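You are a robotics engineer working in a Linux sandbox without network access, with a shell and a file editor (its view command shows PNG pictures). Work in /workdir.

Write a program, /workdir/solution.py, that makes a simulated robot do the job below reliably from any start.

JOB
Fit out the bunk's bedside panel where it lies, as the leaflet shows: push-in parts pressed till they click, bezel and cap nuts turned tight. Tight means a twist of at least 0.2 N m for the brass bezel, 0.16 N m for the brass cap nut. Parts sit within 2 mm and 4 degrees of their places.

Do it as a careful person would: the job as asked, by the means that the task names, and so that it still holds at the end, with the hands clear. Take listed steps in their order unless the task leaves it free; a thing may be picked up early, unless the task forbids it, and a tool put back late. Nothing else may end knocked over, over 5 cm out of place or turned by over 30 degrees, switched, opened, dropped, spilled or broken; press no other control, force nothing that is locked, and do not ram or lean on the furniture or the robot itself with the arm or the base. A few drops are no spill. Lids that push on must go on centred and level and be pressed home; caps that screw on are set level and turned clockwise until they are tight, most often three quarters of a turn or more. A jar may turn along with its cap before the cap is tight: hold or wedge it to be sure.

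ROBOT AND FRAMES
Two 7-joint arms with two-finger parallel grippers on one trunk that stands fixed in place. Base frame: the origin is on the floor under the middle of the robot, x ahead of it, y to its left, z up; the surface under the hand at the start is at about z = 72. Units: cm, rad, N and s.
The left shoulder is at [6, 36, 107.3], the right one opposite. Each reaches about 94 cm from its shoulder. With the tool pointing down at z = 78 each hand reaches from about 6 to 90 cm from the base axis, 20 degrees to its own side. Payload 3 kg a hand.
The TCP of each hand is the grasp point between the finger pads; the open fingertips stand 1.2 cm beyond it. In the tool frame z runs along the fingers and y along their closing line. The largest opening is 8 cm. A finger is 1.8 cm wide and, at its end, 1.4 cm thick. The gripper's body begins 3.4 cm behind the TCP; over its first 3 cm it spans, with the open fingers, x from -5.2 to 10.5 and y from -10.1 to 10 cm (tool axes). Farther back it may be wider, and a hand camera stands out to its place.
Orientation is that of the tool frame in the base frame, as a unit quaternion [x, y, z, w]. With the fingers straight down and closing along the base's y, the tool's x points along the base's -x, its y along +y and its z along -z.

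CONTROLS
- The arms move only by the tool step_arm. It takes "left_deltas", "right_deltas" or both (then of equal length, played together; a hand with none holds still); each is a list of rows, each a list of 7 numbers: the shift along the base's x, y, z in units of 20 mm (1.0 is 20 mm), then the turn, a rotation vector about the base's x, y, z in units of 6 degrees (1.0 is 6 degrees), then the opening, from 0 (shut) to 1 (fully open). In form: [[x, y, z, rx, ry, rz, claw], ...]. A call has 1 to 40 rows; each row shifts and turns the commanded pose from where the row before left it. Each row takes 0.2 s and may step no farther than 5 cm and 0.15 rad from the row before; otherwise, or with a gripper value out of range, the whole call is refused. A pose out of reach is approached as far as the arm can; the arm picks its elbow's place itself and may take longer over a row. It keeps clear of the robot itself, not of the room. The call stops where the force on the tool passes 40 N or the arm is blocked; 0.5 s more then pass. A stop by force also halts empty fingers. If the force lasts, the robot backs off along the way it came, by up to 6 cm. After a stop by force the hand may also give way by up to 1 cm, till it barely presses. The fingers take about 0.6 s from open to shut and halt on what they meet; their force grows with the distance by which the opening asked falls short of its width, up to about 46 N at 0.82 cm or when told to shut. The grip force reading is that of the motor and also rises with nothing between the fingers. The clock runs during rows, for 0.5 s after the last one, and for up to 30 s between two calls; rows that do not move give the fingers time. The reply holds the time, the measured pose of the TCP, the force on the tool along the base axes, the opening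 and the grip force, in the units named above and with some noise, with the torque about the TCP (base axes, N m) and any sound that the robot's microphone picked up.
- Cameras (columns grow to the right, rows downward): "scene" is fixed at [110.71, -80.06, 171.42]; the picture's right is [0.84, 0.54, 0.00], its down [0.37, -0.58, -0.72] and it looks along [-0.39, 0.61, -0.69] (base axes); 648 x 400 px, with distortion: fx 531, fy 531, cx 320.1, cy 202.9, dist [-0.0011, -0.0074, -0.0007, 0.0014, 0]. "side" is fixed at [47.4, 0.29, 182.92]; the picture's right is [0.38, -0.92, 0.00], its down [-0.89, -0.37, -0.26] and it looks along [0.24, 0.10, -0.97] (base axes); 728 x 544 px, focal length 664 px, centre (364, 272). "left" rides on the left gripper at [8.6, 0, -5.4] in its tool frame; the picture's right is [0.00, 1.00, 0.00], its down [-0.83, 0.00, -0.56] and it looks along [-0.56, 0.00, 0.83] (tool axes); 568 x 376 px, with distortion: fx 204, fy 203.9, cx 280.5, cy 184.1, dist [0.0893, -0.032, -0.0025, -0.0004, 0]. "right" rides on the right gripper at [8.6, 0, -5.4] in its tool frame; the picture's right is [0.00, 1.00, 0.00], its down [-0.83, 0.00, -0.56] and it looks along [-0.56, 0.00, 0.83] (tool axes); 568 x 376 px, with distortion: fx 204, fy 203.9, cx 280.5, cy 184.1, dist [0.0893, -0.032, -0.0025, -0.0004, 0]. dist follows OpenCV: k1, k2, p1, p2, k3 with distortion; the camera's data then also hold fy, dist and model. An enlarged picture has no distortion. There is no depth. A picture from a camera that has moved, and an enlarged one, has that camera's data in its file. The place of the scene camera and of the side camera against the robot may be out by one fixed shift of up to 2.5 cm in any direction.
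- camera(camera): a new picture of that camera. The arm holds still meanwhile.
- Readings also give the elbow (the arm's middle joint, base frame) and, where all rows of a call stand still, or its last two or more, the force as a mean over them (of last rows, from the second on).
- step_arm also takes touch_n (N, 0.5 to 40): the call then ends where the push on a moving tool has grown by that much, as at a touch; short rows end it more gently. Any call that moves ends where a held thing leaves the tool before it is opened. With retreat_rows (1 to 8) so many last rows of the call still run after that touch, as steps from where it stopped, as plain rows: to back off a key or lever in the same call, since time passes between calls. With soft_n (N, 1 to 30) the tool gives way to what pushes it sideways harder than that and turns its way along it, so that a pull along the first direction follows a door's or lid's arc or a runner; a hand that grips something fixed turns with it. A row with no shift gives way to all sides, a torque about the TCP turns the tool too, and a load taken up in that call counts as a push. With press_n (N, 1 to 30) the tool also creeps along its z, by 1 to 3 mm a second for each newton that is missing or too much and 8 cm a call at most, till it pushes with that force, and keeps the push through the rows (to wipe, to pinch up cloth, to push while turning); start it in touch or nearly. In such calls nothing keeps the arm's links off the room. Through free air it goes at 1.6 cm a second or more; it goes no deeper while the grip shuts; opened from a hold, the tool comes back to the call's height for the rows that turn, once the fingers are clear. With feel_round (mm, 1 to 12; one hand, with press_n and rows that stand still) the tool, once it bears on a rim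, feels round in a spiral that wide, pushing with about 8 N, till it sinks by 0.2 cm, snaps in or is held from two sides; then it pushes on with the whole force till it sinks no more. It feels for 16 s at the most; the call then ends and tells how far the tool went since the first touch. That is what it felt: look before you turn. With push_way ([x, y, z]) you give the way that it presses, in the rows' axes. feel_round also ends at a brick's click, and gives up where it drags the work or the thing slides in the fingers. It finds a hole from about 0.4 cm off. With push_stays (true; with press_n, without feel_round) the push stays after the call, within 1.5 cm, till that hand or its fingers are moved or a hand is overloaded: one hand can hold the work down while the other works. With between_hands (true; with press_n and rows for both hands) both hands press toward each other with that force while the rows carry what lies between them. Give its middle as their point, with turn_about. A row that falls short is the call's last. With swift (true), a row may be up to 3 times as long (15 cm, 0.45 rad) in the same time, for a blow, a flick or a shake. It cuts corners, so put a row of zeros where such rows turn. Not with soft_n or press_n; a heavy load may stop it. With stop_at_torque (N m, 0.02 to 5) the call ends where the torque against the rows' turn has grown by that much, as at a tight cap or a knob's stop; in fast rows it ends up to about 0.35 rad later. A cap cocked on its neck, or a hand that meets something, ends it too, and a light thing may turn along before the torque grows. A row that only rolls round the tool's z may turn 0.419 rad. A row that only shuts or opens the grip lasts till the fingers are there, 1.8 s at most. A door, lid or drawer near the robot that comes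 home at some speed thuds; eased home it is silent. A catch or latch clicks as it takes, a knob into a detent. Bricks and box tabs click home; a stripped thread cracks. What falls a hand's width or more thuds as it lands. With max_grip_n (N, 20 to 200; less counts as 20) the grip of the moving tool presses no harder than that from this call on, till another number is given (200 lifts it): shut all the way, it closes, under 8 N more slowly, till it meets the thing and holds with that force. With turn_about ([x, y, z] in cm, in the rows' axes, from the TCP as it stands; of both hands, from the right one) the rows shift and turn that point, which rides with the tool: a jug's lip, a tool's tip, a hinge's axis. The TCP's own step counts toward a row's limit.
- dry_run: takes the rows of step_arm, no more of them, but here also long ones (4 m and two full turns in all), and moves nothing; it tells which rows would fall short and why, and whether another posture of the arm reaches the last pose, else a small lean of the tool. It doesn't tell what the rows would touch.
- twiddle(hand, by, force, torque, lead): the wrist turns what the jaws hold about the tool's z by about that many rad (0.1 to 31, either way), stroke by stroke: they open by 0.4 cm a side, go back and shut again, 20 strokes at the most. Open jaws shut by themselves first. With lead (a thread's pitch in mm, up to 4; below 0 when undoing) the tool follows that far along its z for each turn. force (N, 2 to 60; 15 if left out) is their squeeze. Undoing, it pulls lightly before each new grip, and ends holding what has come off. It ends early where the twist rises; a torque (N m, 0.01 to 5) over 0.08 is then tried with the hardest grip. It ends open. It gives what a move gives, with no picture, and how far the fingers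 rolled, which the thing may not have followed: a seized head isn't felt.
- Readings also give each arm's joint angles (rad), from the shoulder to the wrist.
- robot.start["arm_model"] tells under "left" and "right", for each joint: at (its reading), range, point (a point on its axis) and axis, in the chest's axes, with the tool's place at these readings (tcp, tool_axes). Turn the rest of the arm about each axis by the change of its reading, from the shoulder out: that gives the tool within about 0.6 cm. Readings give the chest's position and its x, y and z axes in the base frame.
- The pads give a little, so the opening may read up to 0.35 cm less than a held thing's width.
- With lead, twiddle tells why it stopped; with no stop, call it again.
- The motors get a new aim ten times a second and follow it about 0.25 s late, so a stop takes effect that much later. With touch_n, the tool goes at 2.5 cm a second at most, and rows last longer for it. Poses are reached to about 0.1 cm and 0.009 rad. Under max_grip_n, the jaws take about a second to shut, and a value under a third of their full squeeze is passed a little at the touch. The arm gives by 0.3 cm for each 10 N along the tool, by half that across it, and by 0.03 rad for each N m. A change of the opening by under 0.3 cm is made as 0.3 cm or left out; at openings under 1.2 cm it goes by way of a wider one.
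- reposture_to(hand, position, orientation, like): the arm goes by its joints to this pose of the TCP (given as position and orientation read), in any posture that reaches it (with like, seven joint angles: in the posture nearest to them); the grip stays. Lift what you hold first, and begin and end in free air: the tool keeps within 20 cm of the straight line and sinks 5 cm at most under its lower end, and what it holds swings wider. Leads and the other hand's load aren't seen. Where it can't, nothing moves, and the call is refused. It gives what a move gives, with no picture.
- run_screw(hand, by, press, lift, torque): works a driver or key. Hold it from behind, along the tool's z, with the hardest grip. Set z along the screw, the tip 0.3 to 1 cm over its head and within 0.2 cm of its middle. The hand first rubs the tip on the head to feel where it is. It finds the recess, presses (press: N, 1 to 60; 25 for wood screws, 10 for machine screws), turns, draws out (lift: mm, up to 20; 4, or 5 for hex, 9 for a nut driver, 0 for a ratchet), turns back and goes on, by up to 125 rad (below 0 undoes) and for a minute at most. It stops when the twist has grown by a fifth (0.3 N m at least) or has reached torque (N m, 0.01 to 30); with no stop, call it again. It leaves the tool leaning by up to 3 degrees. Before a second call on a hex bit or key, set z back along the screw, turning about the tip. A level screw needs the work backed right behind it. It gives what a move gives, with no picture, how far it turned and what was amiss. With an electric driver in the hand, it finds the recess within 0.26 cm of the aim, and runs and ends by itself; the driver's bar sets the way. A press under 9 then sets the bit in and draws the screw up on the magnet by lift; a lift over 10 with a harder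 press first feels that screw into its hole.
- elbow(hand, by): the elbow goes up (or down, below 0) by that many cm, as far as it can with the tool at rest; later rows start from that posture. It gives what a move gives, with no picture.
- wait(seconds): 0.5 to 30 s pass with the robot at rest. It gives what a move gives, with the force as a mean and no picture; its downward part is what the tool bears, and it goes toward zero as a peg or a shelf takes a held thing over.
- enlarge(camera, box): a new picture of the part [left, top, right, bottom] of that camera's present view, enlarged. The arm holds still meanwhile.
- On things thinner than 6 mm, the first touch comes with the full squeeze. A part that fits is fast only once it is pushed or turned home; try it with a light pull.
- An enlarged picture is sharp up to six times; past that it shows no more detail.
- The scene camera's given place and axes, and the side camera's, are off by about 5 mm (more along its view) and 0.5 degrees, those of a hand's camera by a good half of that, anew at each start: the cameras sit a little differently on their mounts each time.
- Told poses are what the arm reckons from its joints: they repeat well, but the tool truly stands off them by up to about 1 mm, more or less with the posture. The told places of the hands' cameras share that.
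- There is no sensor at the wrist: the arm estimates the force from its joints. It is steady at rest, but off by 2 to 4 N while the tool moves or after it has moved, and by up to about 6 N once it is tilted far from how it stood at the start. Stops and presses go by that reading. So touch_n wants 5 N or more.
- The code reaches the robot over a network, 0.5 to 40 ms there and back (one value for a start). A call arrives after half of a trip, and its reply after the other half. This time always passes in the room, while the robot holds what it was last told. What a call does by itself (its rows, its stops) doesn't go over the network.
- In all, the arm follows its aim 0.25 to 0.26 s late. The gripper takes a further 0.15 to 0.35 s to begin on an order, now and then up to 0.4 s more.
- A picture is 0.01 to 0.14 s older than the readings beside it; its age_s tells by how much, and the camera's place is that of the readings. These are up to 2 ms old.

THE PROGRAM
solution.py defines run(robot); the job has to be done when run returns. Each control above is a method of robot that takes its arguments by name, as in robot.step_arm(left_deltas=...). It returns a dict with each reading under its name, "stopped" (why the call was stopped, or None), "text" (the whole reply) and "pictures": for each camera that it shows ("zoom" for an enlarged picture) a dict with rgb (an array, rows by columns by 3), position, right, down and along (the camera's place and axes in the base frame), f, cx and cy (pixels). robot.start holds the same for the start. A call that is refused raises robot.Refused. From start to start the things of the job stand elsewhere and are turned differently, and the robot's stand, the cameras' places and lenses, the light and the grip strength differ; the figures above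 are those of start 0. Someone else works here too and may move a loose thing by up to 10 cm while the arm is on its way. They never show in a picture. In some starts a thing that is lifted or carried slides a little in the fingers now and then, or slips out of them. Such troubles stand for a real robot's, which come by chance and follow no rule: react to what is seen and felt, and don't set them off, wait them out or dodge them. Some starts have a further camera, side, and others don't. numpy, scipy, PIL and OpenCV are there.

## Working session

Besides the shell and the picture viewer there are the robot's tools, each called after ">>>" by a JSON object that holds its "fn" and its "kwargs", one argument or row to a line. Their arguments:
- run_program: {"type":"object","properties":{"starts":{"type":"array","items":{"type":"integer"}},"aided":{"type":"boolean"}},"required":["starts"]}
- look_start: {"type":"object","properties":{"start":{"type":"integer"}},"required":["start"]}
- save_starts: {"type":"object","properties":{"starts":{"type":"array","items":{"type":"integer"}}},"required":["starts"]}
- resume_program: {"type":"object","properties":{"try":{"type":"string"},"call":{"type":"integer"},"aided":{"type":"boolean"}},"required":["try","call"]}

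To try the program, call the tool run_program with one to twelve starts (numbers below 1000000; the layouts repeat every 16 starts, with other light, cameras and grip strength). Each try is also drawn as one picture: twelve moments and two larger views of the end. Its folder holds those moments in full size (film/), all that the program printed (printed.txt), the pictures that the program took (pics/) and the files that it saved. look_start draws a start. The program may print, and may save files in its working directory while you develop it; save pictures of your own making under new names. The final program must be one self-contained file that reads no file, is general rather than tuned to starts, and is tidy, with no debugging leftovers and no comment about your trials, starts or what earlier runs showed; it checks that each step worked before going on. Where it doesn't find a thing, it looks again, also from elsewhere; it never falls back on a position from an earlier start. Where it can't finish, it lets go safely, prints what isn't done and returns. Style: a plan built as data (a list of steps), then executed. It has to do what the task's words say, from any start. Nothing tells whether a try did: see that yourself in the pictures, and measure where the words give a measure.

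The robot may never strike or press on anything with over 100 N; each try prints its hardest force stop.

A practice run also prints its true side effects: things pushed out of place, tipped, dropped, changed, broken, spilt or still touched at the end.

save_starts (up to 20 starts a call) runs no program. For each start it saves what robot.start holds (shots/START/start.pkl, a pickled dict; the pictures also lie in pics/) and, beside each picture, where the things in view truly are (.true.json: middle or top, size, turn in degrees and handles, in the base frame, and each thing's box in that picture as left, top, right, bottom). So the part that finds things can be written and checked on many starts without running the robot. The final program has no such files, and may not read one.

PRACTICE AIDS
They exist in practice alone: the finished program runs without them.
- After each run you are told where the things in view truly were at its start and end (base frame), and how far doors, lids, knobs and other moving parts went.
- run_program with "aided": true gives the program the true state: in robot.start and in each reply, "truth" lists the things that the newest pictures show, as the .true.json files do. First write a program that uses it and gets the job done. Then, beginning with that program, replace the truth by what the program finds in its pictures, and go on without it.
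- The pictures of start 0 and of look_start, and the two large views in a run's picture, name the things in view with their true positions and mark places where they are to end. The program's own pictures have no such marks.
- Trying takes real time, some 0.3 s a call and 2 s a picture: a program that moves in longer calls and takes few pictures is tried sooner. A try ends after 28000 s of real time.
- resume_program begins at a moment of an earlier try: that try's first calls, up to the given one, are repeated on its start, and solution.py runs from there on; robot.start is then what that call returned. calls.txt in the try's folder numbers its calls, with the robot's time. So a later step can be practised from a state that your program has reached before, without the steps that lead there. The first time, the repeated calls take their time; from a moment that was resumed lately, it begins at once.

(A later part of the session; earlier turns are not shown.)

```bash
cd /workdir; cat src/g_bench.py src/h_hands.py
```

```text
# ------------------------------------------------- going about and looking

# Where a hand looks from: x, y towards its own side, z, its yaw towards its own side, and its tilt.
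PARKED, PARKED_JOINTS = (56, 62, 98, -30, 0), [-0.48, 0.17, 0, 2.1, 0, 0.86, -1.0]
OVERVIEW = [(70, 45, 100, 0, -15), (70, 20, 100, 0, -15)]
LOOKOUTS = [OVERVIEW + [(68, -2, 98, 0, -15)],
            [(74, 8, 93, -90, -15), (74, 35, 93, -90, -15), (60, 60, 96, 0, -15)],
            [(58, 30, 92, 0, -15), (58, 2, 92, 0, -15), (72, 20, 95, 90, -20)]]
# How a hand looks at a spot: its yaw from the shoulder's bearing towards its own side, its tilt, and how much higher.
CLOSE_LOOKS = [(0, -15, 0), (-80, -10, 0), (70, -10, 0)]
ALL_ROUND = [(70, 15, 2), (0, -15, 6), (-60, 10, 0), (-125, -10, 4)]


class Bench:
    """The two arms and what they know of the things before them."""

    def __init__(self, robot):
        readings = dict(robot.start)
        self.catches = []  # for each catch that was heard lately: whether it took or let go
        self.arms = [Arm(robot, readings, self.catches, name) for name in ("left", "right")]
        self.world = World()
        self.unfinished = None  # the move that a trouble has broken off

    def travel(self, arm, goal, opening=None):
        """Goes up, over and down to a pose, once the other arm is out of the way."""
        for other in self.arms:
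            if not other.parked and (other is not arm or arm.strayed or abs(arm.joints[2]) > 0.9):
                self.park(other)
        self.cross(arm, goal, opening)

    def cross(self, arm, goal, opening=None):
        start = arm.pose
        level = Heights(self.world, [arm.held]).cruise(arm, arm.way(start, goal, 1.5))
        up, over = (raised(T, max(level - T[2, 3], 0)) for T in (start, goal))
        if up[2, 3] > start[2, 3] + 0.15:
            self.reach(arm, up)
        self.reach(arm, over, opening)
        if opening is not None and abs(arm.opening - opening) > 0.4:
            arm.stay(2, opening)
        if over[2, 3] > goal[2, 3] + 0.15:
            self.reach(arm, goal)

    @staticmethod
    def reach(arm, goal, opening=None):
        """Moves straight to a pose in free air and makes sure that it got there."""
        for _ in range(2):
            reply = arm.go(goal, opening, stride=3.0 if arm.held else 4.0)
            off = inv(goal) @ arm.pose
            if reply["stopped"]:
                raise Trouble(f"the {arm.name} arm was stopped: {reply['stopped']}")
            if norm(off[:3, 3]) < 0.5 and norm(rotvec(off[:3, :3])) < 0.05:
                return
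        arm.strayed = True
        raise Trouble(f"the {arm.name} arm fell short of a pose")

    def park(self, arm):
        """Takes an arm out of the way, and brings its joints back if they have strayed."""
        goal = arm.lookout(*PARKED)
        if arm.strayed:
            arm.go(raised(arm.pose, max(goal[2, 3] - arm.pose[2, 3], 0)))
        else:
            self.cross(arm, goal, None if arm.held else OPEN)
        if arm.strayed or abs(arm.joints[2]) > 0.3 or arm.joints[1] < 0:
            with suppress(arm.robot.Refused):
                arm.call("reposture_to", hand=arm.name, position=goal[:3, 3].tolist(),
                         orientation=Rotation.from_matrix(goal[:3, :3]).as_quat().tolist(), like=PARKED_JOINTS)
        arm.parked, arm.strayed = norm(arm.pose[:3, 3] - goal[:3, 3]) < 5, False

    def nearest_arm(self, spot):
        return min(self.arms, key=lambda arm: norm(arm.shoulder - spot))

    @property
    def busy_first(self):
        return sorted(self.arms, key=lambda arm: arm.parked)

    def look_from(self, arm, lookout):
        self.travel(arm, lookout, OPEN)
        return arm.wide()

    def survey(self):
        """Finds the panel, gauges the cameras on it, and finds everything else."""
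        world, views = self.world, []
        for arm in self.arms:
            views += [self.look_from(arm, arm.lookout(*at)) for at in OVERVIEW]
            table = grid(spread(55, 90, 1), arm.side * spread(10, 60, 1), [world.table_z])
            seen = views[-2].project(table[views[-2].sees(table, [])])
            arm.table_rgb = np.median(sample(views[-2].levels[0], seen[None])[0], 0)
        inner = views[1::2]
        world.set_panel(self.find_fixture(inner, world.panel, PANEL_HEIGHT, (64, 80), (-28, 28), 30))
        gauged = {arm: self.gauge_camera(arm, [view for view in views if view.arm is arm]) for arm in self.arms[::-1]}
        twist = sum(twist for twist, _ in gauged.values()) / 2
        world.set_panel(world.panel.pose @ motion(twist))
        views = [view for _, own in gauged.values() for view in own]
        y = world.panel.pose[1, 3]
        for body, xs, ys, most in ((world.leaflet, (86, 106), (y - 14, y + 14), 27),
                                   (world.rack, (64, 90), (y + 24, y + 44), 15),
                                   (world.block, (64, 90), (y - 44, y - 22), 15)):
            body.pose = self.find_fixture(views, body, 0, xs, ys, most)
        for name, slot in RACK_SLOTS.items():
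            world.loose(name)[0].pose = world.rack.pose @ slot
        for arm in self.arms:
            for at in OVERVIEW[::-1]:
                self.take_stock(self.look_from(arm, arm.lookout(*at)), steepest=50)
        self.gauge_fixture(world.block)

    def look_round(self, spot, points, margin):
        """Enlarged pictures of some points from three sides."""
        arm, views = self.nearest_arm(spot), []
        for at in arm.lookouts(spot, spot[2] + 13, CLOSE_LOOKS):
            self.travel(arm, at, OPEN)
            views.append(arm.zoom(points, margin))
        return views

    def gauge_fixture(self, body):
        """Corrects the pose of a thing on the table."""
        views = self.look_round(body.middle, apply(body.pose, body.shape.corners), 1.5)
        for shift, degrees in ((0.6, 5), (0.15, 1.5)):
            body.pose = settle_lying(views, body, self.world.bodies([body]), shift, degrees, 0.02, 0.02).move @ body.pose

    def find_fixture(self, views, body, z, xs, ys, most_yaw):
        """Searches a region of the table for a large thing, by its colour and then by its edges."""
        world, spot = self.world, np.array([np.mean(xs), np.mean(ys), self.world.table_z])
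        views = sorted(views, key=lambda view: norm(view.project(spot) - view.centre))[:4]
        scans = [Scan(view, world) for view in views]
        found = body.at(find_large(scans, body, world.table_z + z, xs, ys, (-most_yaw, most_yaw)))
        return settle_lying(views, found, world.bodies(), 0.5, 2.0, 0.02, 0.02).move @ found.pose

    def gauge_camera(self, arm, views):
        """Fits a camera's mount to views of the panel from all round; gives the panel's correction and the views."""
        panel = self.world.panel
        lookouts = arm.lookouts(panel.pose[:3, 3] - 2 * X, panel.pose[2, 3] + 15, ALL_ROUND)
        views = views + [self.look_from(arm, at) for at in lookouts]
        seen = panel.at(panel.pose)
        for _ in range(2):
            sigma = np.r_[twist_spread(0.5, (0.02, 0.02, 1)), twist_spread(0.25, 0.3)]
            fit = Fitter(views, [seen], [], seen.pose, sigma).best()
            seen.pose, arm.mount = fit.move @ seen.pose, arm.mount @ motion(fit.twist[6:])
        if fit.quality < 0.5:
            raise Trouble("the panel was not found")
        change = inv(panel.pose) @ seen.pose
        return np.r_[change[:3, 3], rotvec(change[:3, :3])], views

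    def take_stock(self, view, steepest=70):
        """Forgets the parts that a wide view shows to be gone, and looks closely at what it cannot explain.

        Gives the patches that are still unexplained then.
        """
        world, arm = self.world, view.arm
        scan = Scan(view, world)
        for part in world.loose():
            if part.pose is not None and part is not arm.held and scan.shows(part) is False:
                part.forget()
        tried, riddles = [], []
        while missing := [part for part in world.loose() if part.pose is None]:
            blobs = [blob for blob in Scan(view, world).blobs({part.colour for part in missing})
                     if angle_between(blob.middle - view.eye, -Z) < steepest
                     and all(hue != blob.hue or norm(blob.middle - spot) > 1.5 for hue, spot in tried)]
            if not blobs:
                break
            tried.append((blobs[0].hue, blobs[0].middle))
            close = Scan(arm.zoom(blobs[0].behind, 1.5), world)
            blob = min((blob for blob in close.blobs({part.colour for part in missing}) if blob.hue == blobs[0].hue),
                       key=lambda blob: norm(blob.middle - blobs[0].middle) - np.sqrt(blob.area), default=None)
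            match = blob and identify(close, blob, {part.name for part in world.loose()})
            for part in [part for part in missing if match and match.good and part.name == match.name][:1]:
                part.pose = match.pose
                break
            else:
                riddles.append(blobs[0])
        return riddles

    def examine(self, part, spot):
        """Looks from three sides for a part that may lie or lean in any way near a spot."""
        part.forget()
        scans = [Scan(view, self.world) for view in self.look_round(spot, spot[None], part.shape.radius + 3)]
        match = locate(scans, part, spot, Heights(self.world))
        if match.quality > 0.45 and match.cover > 0.1:
            part.pose, part.examined = match.pose, True

    def find(self, name):
        """The loose parts of that name; if none is known, looks round where one was, and then all over the table."""
        parts = self.world.loose(name)
        lookouts = [(arm, at) for part in parts if part.last_seen is not None
                    for arm in [self.nearest_arm(part.last_seen)] for at in arm.lookouts(part.last_seen, 93, CLOSE_LOOKS)]
        lookouts += [(arm, arm.lookout(*at)) for group in LOOKOUTS for arm in self.busy_first for at in group]
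        spots = []
        for arm, at in lookouts:
            if all(part.pose is None for part in parts):
                view = self.look_from(arm, at)
                for blob in self.take_stock(view):
                    spot = view.on_level(blob.uv, blob.middle[2] + 1.2).mean(0)
                    if (all(part.pose is None for part in parts) and SPEAKS[parts[0].colour][blob.hue] == 1
                            and blob.area > parts[0].shape.radius and all(norm(spot - other) > 3 for other in spots)):
                        spots.append(spot)
                        self.examine(parts[0], spot)
        if all(part.pose is None for part in parts):
            raise Trouble(f"the {name} is nowhere to be seen")
        return [part for part in parts if part.pose is not None]


# ---------------------------------------------------- taking up and carrying

CARRYING_GRIP, FULL_GRIP = 20, 200


class Hands(Bench):
    """Takes parts up, brings them over their places and lets them go."""

    def sight(self, arm, part, shift, degrees, least):
        """Corrects the pose of a lying part from close by, and makes sure that it lies the way it was thought to."""
        view = arm.zoom(apply(part.pose, part.shape.corners), 2 * shift + 0.4)
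        others = self.world.bodies([part])
        fit = settle_lying([view], part, others, shift, degrees)
        if fit.length < 150:
            return True
        part.pose = fit.move @ part.pose
        if fit.quality < (0.3 if part.examined else least) or Scan(view, self.world, [part]).shows(part) is False:
            raise Trouble(f"the {part.name} is not where it was")
        if part.kind.mistakes:
            poses = part.pose @ part.kind.mistakes
            fits = [settle_lying([view], part.at(T), others, 0.06, 0.5) for T in poses]
            part.doubts += np.array([other.evidence - fit.evidence for other in fits]) / view.scale(part.middle)
            if part.doubts.max() > 1.0:
                likelier = part.doubts.argmax()
                part.pose, part.doubts = fits[likelier].move @ poses[likelier], 0.0
                return False
        return True

    def approach(self, move):
        """Brings the hand close over a part; gives the tool's pose to go to, or None if the part lies another way."""
        arm, part = move.arm, move.part
        self.travel(arm, Heights(self.world).clear_above(arm, part.pose @ move.grasp, 7), OPEN)
        if not self.sight(arm, part, 0.25, 3.0, 0.55):
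            return None
        tool = part.pose @ move.grasp
        above = min(depth_below(part, tool, move.gap), 4.5)
        self.reach(arm, raised(tool, arm.pose[2, 3] - tool[2, 3]), move.gap)
        self.reach(arm, raised(tool, above + 0.7))
        if not self.sight(arm, part, 0.08, 1.0, 0.35):
            return None
        tool = part.pose @ move.grasp
        self.reach(arm, raised(tool, above + 0.3))
        return tool

    def drag(self, move):
        """Pulls a part along under the shut fingertips, and looks where it has got to."""
        arm, part = move.arm, move.part
        if (tool := self.approach(move)) is not None:
            arm.go(raised(tool, -0.2), stride=0.3, touch_n=7)
            arm.stay(5, press_n=7, push_way=[0, 0, -1])
            arm.go(shifted(arm.pose, (move.goal - part.pose)[:3, 3] * [1, 1, 0]), stride=0.3, press_n=7, push_way=[0, 0, -1])
            part.pose = move.goal
            self.look_again(arm, part)

    def look_again(self, arm, part):
        """Draws the empty hand up from a part whose pose is in doubt, and looks for it."""
        self.reach(arm, Heights(self.world).clear_above(arm, arm.pose, 8))
        arm.stay(2, OPEN)
        part.forget()
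        self.take_stock(arm.wide())
        if part.pose is not None:
            self.examine(part, part.middle)

    def pick(self, move):
        """Takes a part up; gives False if it turns out to lie another way."""
        arm, part = move.arm, move.part
        if (tool := self.approach(move)) is None:
            return False
        part.failures.append(tool)
        arm.go(tool, stride=0.8, touch_n=10)
        if norm(arm.pose[:3, 3] - tool[:3, 3]) > 0.15:
            arm.go(tool, touch_n=10)
        off = apply(inv(tool), arm.pose[:3, 3])
        if norm(off) > 0.3:
            raise Trouble(f"the fingers met something beside the {part.name}")
        arm.stay(4, 0.0, max_grip_n=CARRYING_GRIP)
        if not -0.5 < arm.opening - move.width < 0.3:
            raise Trouble(f"the {part.name} was not gripped")
        arm.held, arm.grip, move.start = part, shifted(inv(move.grasp), off * [-1, 0, -1]), part.pose
        if move.place.host and norm((move.goal - part.pose)[:2, 3]) < 1:
            self.draw_out(arm, move)
        self.reach(arm, raised(arm.pose, 2.5))
        part.failures.pop()
        part.examined = False
        return True

    def draw_out(self, arm, move):
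        """Takes the held part out of its hole again, with too light a pull to lift the panel."""
        part, free = arm.held, raised(arm.pose, move.place.travel)
        if all(arm.go(free, stride=0.3, touch_n=7)["stopped"] for _ in range(2)):
            self.let_go(arm, part, move.gap)
            raise DeadEnd(f"the {part.name} is stuck")

    def check_grip(self, arm, view):
        """Corrects the pose of the held part in the hand, in which it may have slid or swivelled."""
        part, others, pads = arm.held, self.world.bodies([arm.held]), arm.pose @ pose(0.5 * Z)

        def fitted(view, sigma, slide=np.eye(4)):
            first = pads @ slide @ inv(pads)
            fit = Fitter([view], [part.at(first @ part.pose)], others, pads, twist_spread(*sigma)).best()
            return replace(fit, move=fit.move @ first)

        def likelier(usual, *unusual):
            other = max(unusual, key=lambda fit: fit.evidence)
            return other if other.evidence > usual.evidence + 0.15 * usual.length else usual

        firm, loose = ((0.08, 0.04, 0.06), (0.4, 0.6, 0.4)), ((0.3, 0.04, 0.3), (0.5, 7, 0.5))
        fit = likelier(fitted(view, firm), fitted(view, loose))
        if fit.quality < 0.55:
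            view = arm.zoom(apply(part.pose, part.shape.corners), SLIDE)
            fit = likelier(fitted(view, firm), *[fitted(view, loose, pose(z * Z, turn(Y, swivel)))
                                                 for z in (0, 0.8, 1.6) for swivel in (0, -15, 15, -30, 30)])
        if fit.quality < 0.3:
            raise Trouble(f"the {part.name} does not sit in the fingers as it should")
        part.pose = fit.move @ part.pose
        arm.grip = inv(arm.pose) @ part.pose

    def check_place(self, view, host, spot, doubt, since=np.eye(4)):
        """The motion that takes a host, with the parts fitted to it, to where a view shows it near a spot."""
        world = self.world
        hosts = [host] + [part for part in world.parts if part.fitted and host is world.panel]
        sigma = twist_spread((doubt, doubt, 0.01), (0.02, 0.02, 0.3))
        seen = [body.at(since @ body.pose) for body in hosts]
        return Fitter([view], seen, world.bodies(hosts), pose(spot), sigma).best().move @ since

    def line_up(self, arm, move):
        """Brings the held part just over its hole, by pictures that show both; gives the tool's pose for its goal."""
        part, place, correction = arm.held, move.place, np.eye(4)
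        self.travel(arm, raised(move.goal, place.travel + SLIDE) @ inv(arm.grip))
        for height, doubt in ((0.6, 0.15), (0.3, 0.06)):
            corners = [apply(T, part.shape.corners) for T in (part.pose, raised(move.goal, place.travel - 1))]
            view = arm.zoom(np.vstack(corners), 0.7)
            self.check_grip(arm, view)
            correction = self.check_place(view, place.host, move.goal[:3, 3], doubt, correction)
            self.reach(arm, raised(correction @ move.goal, place.travel + height) @ inv(arm.grip))
        return correction @ move.goal @ inv(arm.grip)

    def let_go(self, arm, part, gap):
        """Opens the fingers and draws them off straight up."""
        arm.held = None
        arm.stay(3, gap)
        self.reach(arm, raised(arm.pose, depth_below(part, arm.pose, gap) + 1.2))

    def put_down(self, arm, move):
        """Sets the held part on a level surface."""
        part = arm.held
        self.travel(arm, raised(move.goal, SLIDE) @ inv(arm.grip))
        if not move.rough:
            self.check_grip(arm, arm.zoom(apply(part.pose, part.shape.corners), 0.9))
        tool = move.goal @ inv(arm.grip)
        (room,), _ = Heights(self.world, [part]).room(arm, tool[None], move.width, move.gap)
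        if not move.rough and (room < -0.4 or np.isinf(arm.posture(tool).cost)):
            raise Trouble(f"the {part.name} cannot be put down there with this grip")
        self.reach(arm, raised(tool, SLIDE))
        for _ in range(2):
            if arm.pose[2, 3] > tool[2, 3] + 0.15:
                arm.go(raised(tool, -0.2), stride=0.4, touch_n=7)
        part.pose = shifted(move.goal, (part.middle - apply(move.goal, part.shape.middle)) * [1, 1, 0])
        arm.grip = inv(arm.pose) @ part.pose
        self.let_go(arm, part, move.gap)


def depth_below(part, tool, gap):
    """How far the fingertips reach down past the top of a part."""
    return max(apply(part.pose, part.shape.hull)[:, 2].max() - finger_points(tool[None], 0, gap)[0, :, 2].min(), 0)
```

```bash
cd /workdir; cat src/i_fitting.py; cat dev/hooks.py dev/r_all.py dev/r_chaos.py dev/build.sh
```

```text
# ------------------------------------------------------------------ fitting

LIGHTLY, FIRMLY = ({"push_way": [0, 0, -1], "soft_n": soft} for soft in (3, 6))
ENTERED = 0.33  # from this depth on, a part is past the lead-in of its hole


class Fitting(Hands):
    """Puts parts into their seats and makes them fast."""

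    @property
    def clicked(self):
        return self.catches[-1:] == [True]

    @property
    def unlatched(self):
        return self.catches[-1:] == [False]

    def enter(self, arm, move):
        """Lowers the held part into its hole with a light touch.

        Gives the tool's pose with the part at its goal, and whether the hand has room to go that far.
        """
        place, part = move.place, arm.held
        for _ in range(3):
            tool = self.line_up(arm, move)
            (room,), _ = Heights(self.world, [part]).room(arm, tool[None], move.width, move.width)
            if place.travel + room < place.hold - 0.25:
                raise Trouble(f"the {part.name} cannot be put in with this grip")
            lowest = raised(tool, max(-room - 0.1, 0))
            pushed = place.step and place.step.how == "click" and room > -0.3
            enough = tool[2, 3] + place.travel - (ENTERED if pushed else 0.8 * place.hold)
            for attempt in (lambda: arm.go(lowest, stride=0.4, touch_n=8),
                            lambda: arm.stay(8, press_n=8, **LIGHTLY),
                            lambda: arm.go(pose((*arm.pose[:2, 3], lowest[2, 3]), tool[:3, :3]), stride=0.4, touch_n=8),
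                            lambda: arm.stay(4, press_n=10, feel_round=3, push_way=[0, 0, -1])):
                attempt()
                if not arm.gripping:
                    raise Trouble(f"the {part.name} slipped out of the fingers")
                if arm.pose[2, 3] < enough:
                    return tool, room > -0.3
            self.ease(arm)
            self.reach(arm, raised(arm.pose, max(tool[2, 3] + place.travel + 1 - arm.pose[2, 3], 1)))
        raise Trouble(f"the {part.name} did not go into its hole")

    @staticmethod
    def ease(arm):
        """Takes the push off, so that the arm does not spring when it lets go."""
        arm.stay(6, press_n=3, **LIGHTLY)

    def push(self, arm, home, twist=0.0, ramp=0.15):
        """Presses straight down, ever harder, until a click is heard, and eases off again.

        The arm yields sideways under the load, which wedges a tall part, so it works round the line through home.
        """
        def rock(force, radius):
            p, R = np.r_[home[:2, 3], arm.pose[2, 3]], home[:3, :3]
            circle = [pose(p + turn(Z, a) @ (radius, 0, 0), turn(Z, twist * np.sin(np.radians(a))) @ R)
                      for a in range(0, 720, 45)]
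            arm.follow([pose(p, R)] * 3 + circle + [pose(p, R)] * 2, press_n=force, **FIRMLY)

        for attempt in (lambda: arm.stay(9, press_n=20, **FIRMLY), lambda: rock(25, 0.1), lambda: rock(30, 0.25),
                        lambda: arm.go(raised(arm.pose, -3 * ramp), stride=ramp, rest=3)):
            if not self.clicked:
                attempt()
        self.ease(arm)

    def lay(self, arm, goal):
        """Presses the held part down gently until it is at its height or sinks no more."""
        for force in (8, 8, 12):
            if arm.held.pose[2, 3] > goal[2, 3] + 0.1:
                arm.stay(10, press_n=force, **LIGHTLY)
        self.ease(arm)

    def pressing(self, part, step):
        """The cost, the arm and the pose in which fingertips best press on a part in its seat."""
        height, opening = step.press
        top, options = apply(self.world.panel.pose @ step.seat, (0, 0, height)), []
        heights = Heights(self.world, [part])
        for arm, yaw, tilt in itertools.product(self.arms, range(0, 360, 30 if part.kind.round else 180), (0, 12, -12)):
            tool = pointing(top + 1.2 * Z, heading(part.pose[:3, 0]) + yaw, tilt)
            (room,), (crowding,) = heights.room(arm, tool[None], opening, opening)
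            cost = arm.posture(tool).cost + crowding + 0.2 * abs(tilt) + 20 * max(-room, 0) + 0.5 * arm.parked
            options.append((cost, arm, tool))
        return min(options, key=lambda option: option[0])

    def press_home(self, part, step, ramp=0.15):
        """Presses a part that stands in its hole with the fingertips; gives the arm that did it."""
        _, arm, tool = self.pressing(part, step)
        above = raised(tool, max(apply(part.pose, (0, 0, step.press[0]))[2] + 2.2 - tool[2, 3], 1.0))
        self.travel(arm, above, step.press[1])
        arm.go(raised(tool, -0.1), stride=0.4, touch_n=8)
        if step.how == "click" or self.unlatched:
            self.push(arm, tool, ramp=ramp)
        else:
            arm.stay(10, press_n=12, **FIRMLY)
            self.ease(arm)
        self.reach(arm, raised(tool, 4))
        return arm

    def latch_again(self, spot):
        """Presses on the fitted parts near a spot until the catch that was heard to let go has taken again."""
        near = [(part, part.step) for part in self.world.parts
                if part.fitted and part.step.press and norm(part.middle - spot) < 7]
        for cost, part, step in sorted(((self.pressing(*pair)[0], *pair) for pair in near), key=lambda row: row[0]):
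            if self.unlatched and cost < 12:
                self.press_home(part, step)

    def tighten(self, arm, move, home):
        """Turns the held part, which stands on its thread, until it is tight and down; undoes it if it binds."""
        part, step = arm.held, move.place.step
        height, tool = arm.pose[2, 3] - home[2, 3], home @ arm.grip @ move.grasp
        arm.held, part.pose = None, move.goal

        def twiddle(by):
            reply = arm.call("twiddle", hand=arm.name, by=by, force=20, torque=1.5 * step.torque,
                             lead=step.pitch * np.sign(by))
            arm.asked = move.gap
            return "rose to the torque" in reply["text"]

        if np.abs(tool - home).max() > 0.1:
            arm.stay(4, move.gap)
            self.reach(arm, raised(tool, height))
        for _ in range(9):
            loose = self.unlatched
            if twiddle(31):
                self.let_go(arm, part, move.gap)
                if self.seated(arm, part, step):
                    return
                self.travel(arm, raised(tool, np.clip(part.pose[2, 3] - move.goal[2, 3], 0, step.travel)), move.gap)
                twiddle(-7)
            elif loose and self.unlatched:
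                self.let_go(arm, part, move.gap)
                self.latch_again(part.middle)
                self.travel(arm, raised(tool, 0.3), move.gap)
            elif arm.pose[2, 3] < tool[2, 3] - 0.25:
                arm.stay(4, move.gap)
                self.reach(arm, raised(arm.pose, tool[2, 3] - arm.pose[2, 3]))
        self.let_go(arm, part, move.gap)
        raise DeadEnd(f"the {part.name} does not screw down tight")

    def seated(self, arm, part, step):
        """Looks at a part that was let go at its seat, and corrects its pose; gives whether it is down."""
        world = self.world
        self.reach(arm, Heights(world).clear_above(arm, arm.pose, 2))
        arm.stay(2, OPEN)
        if part.shape.radius > 8:  # the height of a long part shows only from the side
            self.travel(arm, Heights(world).clear_above(arm, pointing(part.middle + [3, 0, 6], 0, 12), 0))
        seat = min(Place(world.panel.pose @ step.seat, step=step).poses(part.kind), key=lambda T: norm(T - part.pose).sum())
        view = arm.zoom(np.vstack([apply(T, part.shape.corners) for T in (seat, part.pose)]), 1.5)
        correction = self.check_place(view, world.panel, seat[:3, 3], 0.1)
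        others = [body.at(correction @ body.pose) for body in world.bodies([part])]
        down, loose = (Fitter([view], [part.at(correction @ T)], others, pose(T[:3, 3]), twist_spread(*sigma)).best()
                       for T, sigma in ((seat, ((0.05, 0.05, 0.15), (1, 1, 0.5))), (part.pose, ((0.15, 0.15, 0.5), 3))))
        if down.quality > 0.4 and down.twist[2] < 0.25 and down.evidence > loose.evidence - 0.1 * down.length:
            part.pose = seat
            return True
        if loose.quality < 0.35:
            raise Trouble(f"the {part.name} is not in its seat")
        part.pose = inv(correction) @ loose.move @ correction @ part.pose
        return False

    def fit(self, arm, move):
        """Puts the held part into its seat and makes it fast; gives whether it is."""
        part, step = arm.held, move.place.step
        self.catches.clear()
        home, all_the_way = self.enter(arm, move)
        arm.stay(2, max_grip_n=FULL_GRIP)
        if step.how == "screw":
            self.tighten(arm, move, home)
            return True
        if all_the_way and step.how == "click":
            self.push(arm, home, 8.0 * part.kind.round)
        elif all_the_way:
            self.lay(arm, move.goal)
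        self.let_go(arm, part, move.gap)
        for ramp in (0.15, 0.3, 0.45):
            if self.seated(arm, part, step) and (self.clicked or step.how == "lay"):
                return True
            arm = self.press_home(part, step, ramp)
        down = self.seated(arm, part, step)
        if down and step.how == "click" and not self.clicked:
            print(f"The {part.name} is down, but no click was heard.")
        return down


class Assembly(Fitting):
    """Works through the plan, and starts a step afresh where it goes wrong."""

    def coming(self, steps):
        """The parts of some steps as they will sit."""
        return [Body(step.part, KINDS[step.part].shape, "", self.world.panel.pose @ step.seat) for step in steps]

    def aside(self, part, steps):
        """A move that takes the part of a later step to a place where it can wait."""
        n = [step.part for step in steps].index(part.name)
        return Planner(self.world, self.arms, part, steps[n], self.coming(steps[:n])).plan(aside=True)

    def make_room(self, steps):
        """A move that frees the part of a later step where the first step would shut it in."""
        world, coming = self.world, self.coming(steps[:1])
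        for part in world.loose():
            if part.pose is not None and part.name != steps[0].part and apart(part, coming[0]) < 13:
                if np.isinf(Planner(world, self.arms, part, steps[0], coming).grip_cost()):
                    if move := self.aside(part, steps) or Planner(world, self.arms, part, steps[0]).drag():
                        return move
        return None

    def unblock(self, part, steps):
        """A move that takes away a loose part which bars the way to another."""
        near = [other for other in self.world.loose() if other is not part and other.pose is not None]
        for other in sorted(near, key=lambda other: apart(part, other))[:3]:
            if Planner(self.world, self.arms, part, steps[0], gone=[other]).plan():
                return self.aside(other, steps)
        return None

    def next_move(self, steps):
        """The move to make for the first of these steps."""
        planners = [Planner(self.world, self.arms, part, steps[0]) for part in self.find(steps[0].part)]
        for way in (Planner.plan, lambda planner: self.unblock(planner.part, steps), Planner.drag):
            if move := cheapest(map(way, planners)):
                return move
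        for planner in planners:
            planner.part.forget()
        raise Trouble(f"there is no way to grip the {steps[0].part}")

    def carry(self, move):
        """Makes one move; gives whether its part is home after it."""
        arm, part = move.arm, move.part
        if not move.width:
            self.drag(move)
        elif not self.pick(move):
            return False
        elif move.place.step:
            part.step = move.place.step if self.fit(arm, move) else None
        elif move.place.host:
            self.enter(arm, move)
            self.lay(arm, move.goal)
            self.let_go(arm, part, move.gap)
            part.pose = move.goal
        else:
            self.put_down(arm, move)
        return part.fitted

    def recover(self, move):
        """Gets the hand free after a trouble: puts down what it still holds, or else looks for the part anew."""
        arm = move.arm
        arm.stay(3)
        if arm.held and arm.gripping:
            self.reach(arm, raised(arm.pose, 2))
            with suppress(Trouble):
                self.check_grip(arm, arm.zoom(apply(arm.held.pose, arm.held.shape.corners), 0.9))
            self.put_down(arm, Planner(self.world, self.arms, move.part, PLAN[0]).somewhere(move))
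        else:
            arm.held = None
            arm.stay(3, max(arm.asked, move.gap))
            self.look_again(arm, move.part)

    def complete(self, steps):
        """Does the first of these steps."""
        trouble = None
        for _ in range(16):
            try:
                if self.unfinished:
                    self.recover(self.unfinished)
                self.unfinished = None
                move = self.unfinished = self.make_room(steps) or self.next_move(steps)
                home, self.unfinished = self.carry(move), None
                if home:
                    return self.latch_again(move.part.middle)
            except Trouble as latest:
                if isinstance(latest, DeadEnd) or str(latest) == str(trouble) and not self.unfinished:
                    raise
                trouble = latest
        raise trouble or Trouble(f"the {steps[0].part} does not stay in its seat")

    def stand_back(self):
        """Puts down what is still held and takes both hands away."""
        for _ in range(3):
            with suppress(Trouble):
                if self.unfinished and self.unfinished.arm.held:
                    self.recover(self.unfinished)
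        for arm in self.busy_first:
            with suppress(Trouble):
                self.park(arm)


def run(robot):
    assembly, todo = Assembly(robot), list(PLAN)
    try:
        assembly.survey()
        while todo:
            assembly.complete(todo)
            del todo[0]
    except (Trouble, robot.Refused) as trouble:
        print(f"Stopped, because {trouble}. Not fitted: {', '.join(step.part for step in todo)}.")
    else:
        print("The panel is fitted out.")
    assembly.stand_back()


# ===== DEV HOOKS =====
import pickle as _pickle, time as _time, os as _os, traceback as _tb
from PIL import Image as _Image
np.set_printoptions(precision=2, suppress=True, linewidth=200)
DEV = dict(n=0, calls=0, bench=None, tag='', verbose=True)
_print = print
_logf = open('log.txt', 'w', buffering=1)
def log(*a): _print(*a, file=_logf)
def print(*a): _print(*a); log(*a)
def _f(T): return f"{T[:3,3]} y{swing_and_yaw(T)[1]:.1f} t{-np.degrees(np.arcsin(np.clip(T[2,0],-1,1))):.1f} r{np.degrees(np.arcsin(np.clip(T[2,1],-1,1))):.1f}"
_call = Arm.call
def _logged(self, control, **k):
    r = _call(self, control, **k); DEV['calls'] += 1
    opts = {a: b for a, b in k.items() if not a.endswith('deltas')}
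    rows = len(k.get(self.name + '_deltas', []))
    extra = [l.replace("the commanded pose now lies on the row's line, as far along as the tool got","").replace("the force on the tool changed by as much as was asked","TOUCH") for l in r["text"].split("\n") if not l.split(":")[0].strip().startswith(("left_", "right_", "chest", "clock", "left joints", "right joints", "stops so far"))]
    if control != 'enlarge' or 'heard' in r['text']: log(f"   #{DEV['calls']} {r['clock']:.0f}s {self.name[0]} {control[:4]}{rows} {opts or ''} -> {_f(self.pose)} w{self.opening:.2f} F{self.read('contact_force')} M{self.read('wrist_torque')}", '|'.join(extra)[:420])
    return r
Arm.call = _logged
_picture = Arm.picture
def _saved(self, box):
    v = _picture(self, box); DEV['n'] += 1; v.number = DEV['n']
    name = f"v{DEV['n']:03d}"
    _Image.fromarray(v.rgb).save(name + '.png')
    w = DEV['bench'].world
    _pickle.dump(dict(arm=self.name, focal=v.focal, centre=v.centre, tool=v.tool, opening=self.opening, mount=self.mount, table_rgb=self.table_rgb,
                      held=w.parts.index(self.held) if self.held else None, grip=self.grip, table_z=w.table_z, tag=DEV['tag'],
                      fixtures={k: getattr(w, k).pose for k in ('panel', 'jig', 'rack', 'block', 'leaflet')},
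                      parts=[(p.pose, p.fitted) for p in w.parts], truth=self.readings.get('truth')), open(name + '.pkl', 'wb'))
    log(f"   #{DEV['calls']} {name} {self.name[0]} zoom{v.focal/204:.1f} {DEV['tag']}")
    return v
Arm.picture = _saved
_best = Fitter.best
def _best_logged(self):
    f = _best(self)
    if DEV['verbose']: log(f"      fit {[b.name for b in self.bodies][:2]} views{[getattr(v,'number',0) for v in self.views]} shift{f.twist[:3]} turn{np.degrees(f.twist[3:6])} q{f.quality:.2f} len{f.length:.0f}", f.twist[6:9] if len(f.twist) > 6 else '')
    return f
Fitter.best = _best_logged
_identify = identify
def identify(scan, blob, names):
    DEV['verbose'] = False; t = _time.process_time()
    m = _identify(scan, blob, names); DEV['verbose'] = True
    log(f"      identify {list(HUES)[blob.hue]} {blob.area:.0f} at{blob.middle}:", m and f"{m.name} {apply(m.pose, KINDS[m.name].shape.middle)} up{m.pose[2,:3]} x{heading(m.pose[:3,0]):.0f} z{heading(m.pose[:3,2]):.0f} score{m.score:.1f} cover{m.cover:.2f} q{m.quality:.2f} sight{m.in_sight:.2f} good={m.good}", f"{_time.process_time()-t:.1f}s")
    return m
_init = Bench.__init__
def _init_logged(self, robot):
    _init(self, robot); DEV['bench'] = self
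Bench.__init__ = _init_logged
def dump_state(bench, name):
    w = bench.world
    _pickle.dump(dict(calls=DEV['calls'], n=DEV['n'], table_z=w.table_z, fixtures={k: getattr(w, k).pose for k in ('panel', 'jig', 'rack', 'block', 'leaflet')},
        parts=[(p.pose, p.fitted) for p in w.parts], readings={k: v for k, v in bench.arms[0].readings.items() if k != 'pictures'},
        arms=[{k: getattr(a, k) for k in ('lens', 'told_offset', 'mount', 'table_rgb', 'asked', 'parked', 'shoulder', 'name', 'side')} for a in bench.arms]), open(name + '.state', 'wb'))
    log('STATE', name, 'after call', DEV['calls'])
def load_state(cls, robot, path):
    d = _pickle.load(open(path, 'rb')); b = cls.__new__(cls); b.world = w = World(); b.arms = []; b.catches = []; b.unfinished = None; w.table_z = d['table_z']
    DEV.update(calls=d['calls'], n=d['n'], bench=b)
    for k, T in d['fixtures'].items(): getattr(w, k).pose = T
    for p, (T, f) in zip(w.parts, d['parts']): p.pose, p.step = T, min([s for s in PLAN if s.part == p.name], key=lambda s: norm((w.panel.pose @ s.seat - T)[:3, 3])) if f else None
    for a in d['arms']:
        arm = Arm.__new__(Arm); arm.__dict__.update(a, robot=robot, readings=d['readings'], catches=b.catches, held=None, grip=None, strayed=False); b.arms.append(arm)
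    return b
def list_parts(w):
    for k in ('panel', 'rack', 'block', 'leaflet'): T = getattr(w, k).pose; log('  ', k, T[:3, 3], round(float(heading(T[:3, 0])), 1))
    for p in w.parts: log('  ', p.name, None if p.pose is None else f"{p.middle} up{p.pose[2,:3]} x{heading(p.pose[:3,0]):.0f} z{heading(p.pose[:3,2]):.0f}")
def describe(m,p):
    return f"{m.arm.name[0]} g{m.grasp[:3,3]} w{m.width:.2f} | {_f(p.pose@m.grasp)} -> {'SEAT' if m.place.step else 'DRAG' if not m.width else 'block' if m.place.host else 'put'} {_f(m.goal@m.grasp)} cost {m.cost:.1f}{' ROUGH' if m.rough else ''}"
def do_steps(b, first, last=18):
    for n in range(first, last): b.complete(PLAN[n:])
def _wrap(cls, name, before=None, after=None):
    f = getattr(cls, name)
    def g(self, *a, **k):
        if before: before(self, *a, **k)
        try: r = f(self, *a, **k)
        except Trouble as t:
            if not getattr(t, 'seen', False): log('TROUBLE in', name, ':', t); t.seen = True
            raise
        if after: after(self, r, *a, **k)
        return r
    setattr(cls, name, g)
def _inpanel(self, part):
    T = inv(self.world.panel.pose) @ part.pose
    return f"{T[:3,3]} tilt{angle_between(T[:3,2],Z):.1f}"
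_wrap(Assembly, 'carry', before=lambda s, move: log('MOVE', move.part.name, describe(move, move.part)))
_wrap(Assembly, 'sight', after=lambda s, r, arm, part, *a: part.kind.mistakes and log('      doubts', part.doubts))
_wrap(Assembly, 'enter', after=lambda s, r, arm, move: log('      entered', _inpanel(s, arm.held), 'room', r[1], 'home', _f(r[0])))
_wrap(Assembly, 'let_go', before=lambda s, arm, part, gap: log('      let go at', _inpanel(s, part)))
_wrap(Assembly, 'fit', after=lambda s, r, *a: log('FITTED', r))
_wrap(Assembly, 'recover', before=lambda s, *a: log('RECOVER'))
def truth(b, *names):
    r = b.arms[0].robot.camera(camera='scene'); DEV['calls'] += 1
    log('   TRUE', '; '.join(f"{t['name']} {t['centre']} yaw{t['yaw']} tilt{t['tilt']} z{t['foot_top_z']}" for t in r.get('truth', []) if any(n in t['name'] for n in names)), [l for l in r['text'].split('\n') if 'heard' in l] or '')
    return r
_wrap(Assembly, 'complete', before=lambda s, steps: log('=== STEP', 18 - len(steps), steps[0].part, f"cpu{_time.process_time():.0f}"), after=lambda s, r, steps: dump_state(s, f's{19 - len(steps)}'))
_wrap(Assembly, 'survey', after=lambda s, r: (list_parts(s.world), dump_state(s, 's0')))
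_wrap(Assembly, 'seated', after=lambda s, r, arm, part, step: log('      seated', r, _inpanel(s, part), s.catches))
_wrap(Assembly, 'press_home', before=lambda s, part, *a: log('PRESS', part.name))
_wrap(Assembly, 'next_move')
_wrap(Assembly, 'find', before=lambda s, name: all(p.pose is None for p in s.world.loose(name)) and log('SEARCH', name))
_wrap(Part, 'forget', before=lambda p: p.pose is not None and log('FORGET', p.name, p.middle))
_wrap(Assembly, 'check_grip', before=lambda s, arm, view: DEV.update(grip=arm.grip), after=lambda s, r, arm, view: (lambda T: (norm(T[:3,3]) > 0.25 or norm(rotvec(T[:3,:3])) > 0.06) and log('SLID', arm.held.name, T[:3,3], np.degrees(rotvec(T[:3,:3]))))(arm.grip @ inv(DEV['grip'])))
_locate = locate
def locate(scans, part, spot, heights):
    DEV['verbose'] = False; t = _time.process_time()
    m = _locate(scans, part, spot, heights); DEV['verbose'] = True
    log(f"LOCATE {m.name} views{[s.view.number for s in scans]} spot{spot} -> {apply(m.pose, part.shape.middle)} up{m.pose[2,:3]} x{heading(m.pose[:3,0]):.0f} z{heading(m.pose[:3,2]):.0f} score{m.score:.1f} cover{m.cover:.2f} q{m.quality:.2f} {_time.process_time()-t:.1f}s")
    return m
_run = run
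def run(robot):
    try: _run(robot)
    except Exception: print(_tb.format_exc()[-900:])
    L = open('log.txt').read().split('\n')
    _print(f"calls {DEV['calls']} pics {DEV['n']} cpu {_time.process_time():.0f}", {k: sum(k in l for l in L) for k in ('MOVE', 'TROUBLE', 'SEARCH', 'LOCATE', 'SLID', 'PRESS', 'heard: pop', 'at 40 N')})
# practice only: lets go of parts in mid-carry, to exercise the recovery
_follow = Arm.follow
CH = dict(rng=None, left=0, steps=range(0, 7), per_step=1)
def _dropping(self, poses, opening=None, **o):
    b = DEV['bench']
    if not (self.held and len(poses) >= 6 and not o and CH['left'] > 0 and CH['rng'].random() < 0.7): return _follow(self, poses, opening, **o)
    H = Heights(b.world, [self.held]); P = apply(np.array(poses) @ self.grip, self.held.shape.hull)
    rough = np.ptp(P[..., 2] - H.over(H.exact, P), axis=1) > 0.5
    w = 0.12 + rough; k = CH['rng'].choice(len(poses), p=w / w.sum())
    CH['left'] -= 1; name = self.held.name
    _follow(self, poses[:k + 1] + [poses[k]], None); _follow(self, [self.pose] * 2, min(self.opening + 1.5, 8)); r = _follow(self, [self.pose] * 5, 0.0)
    log('DROPPED', name, 'at', self.held.middle); truth(b, name)
    return dict(r, stopped='the held thing left the tool')
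Arm.follow = _dropping
def run(robot):
    b = Assembly(robot); CH['rng'] = np.random.default_rng(int(abs(robot.start['left_position'][0] * 1000 + robot.start['right_position'][1] * 77)))
    try:
        b.survey()
        for n in range(max(CH['steps']) + 1):
            CH['left'] = CH['per_step'] * (n in CH['steps']); b.complete(PLAN[n:])
    except (Trouble, robot.Refused) as t: print('Stopped at', n, PLAN[n].part, t)
    else: print('done')
#!/bin/bash
# dev build: sources + hooks + a runner
cd /workdir; if [ "$1" == final ]; then cat src/*.py > solution.py; else cat src/*.py dev/hooks.py "$@" > solution.py; fi; python -m py_compile solution.py && rm -rf __pycache__; wc -l solution.py
```

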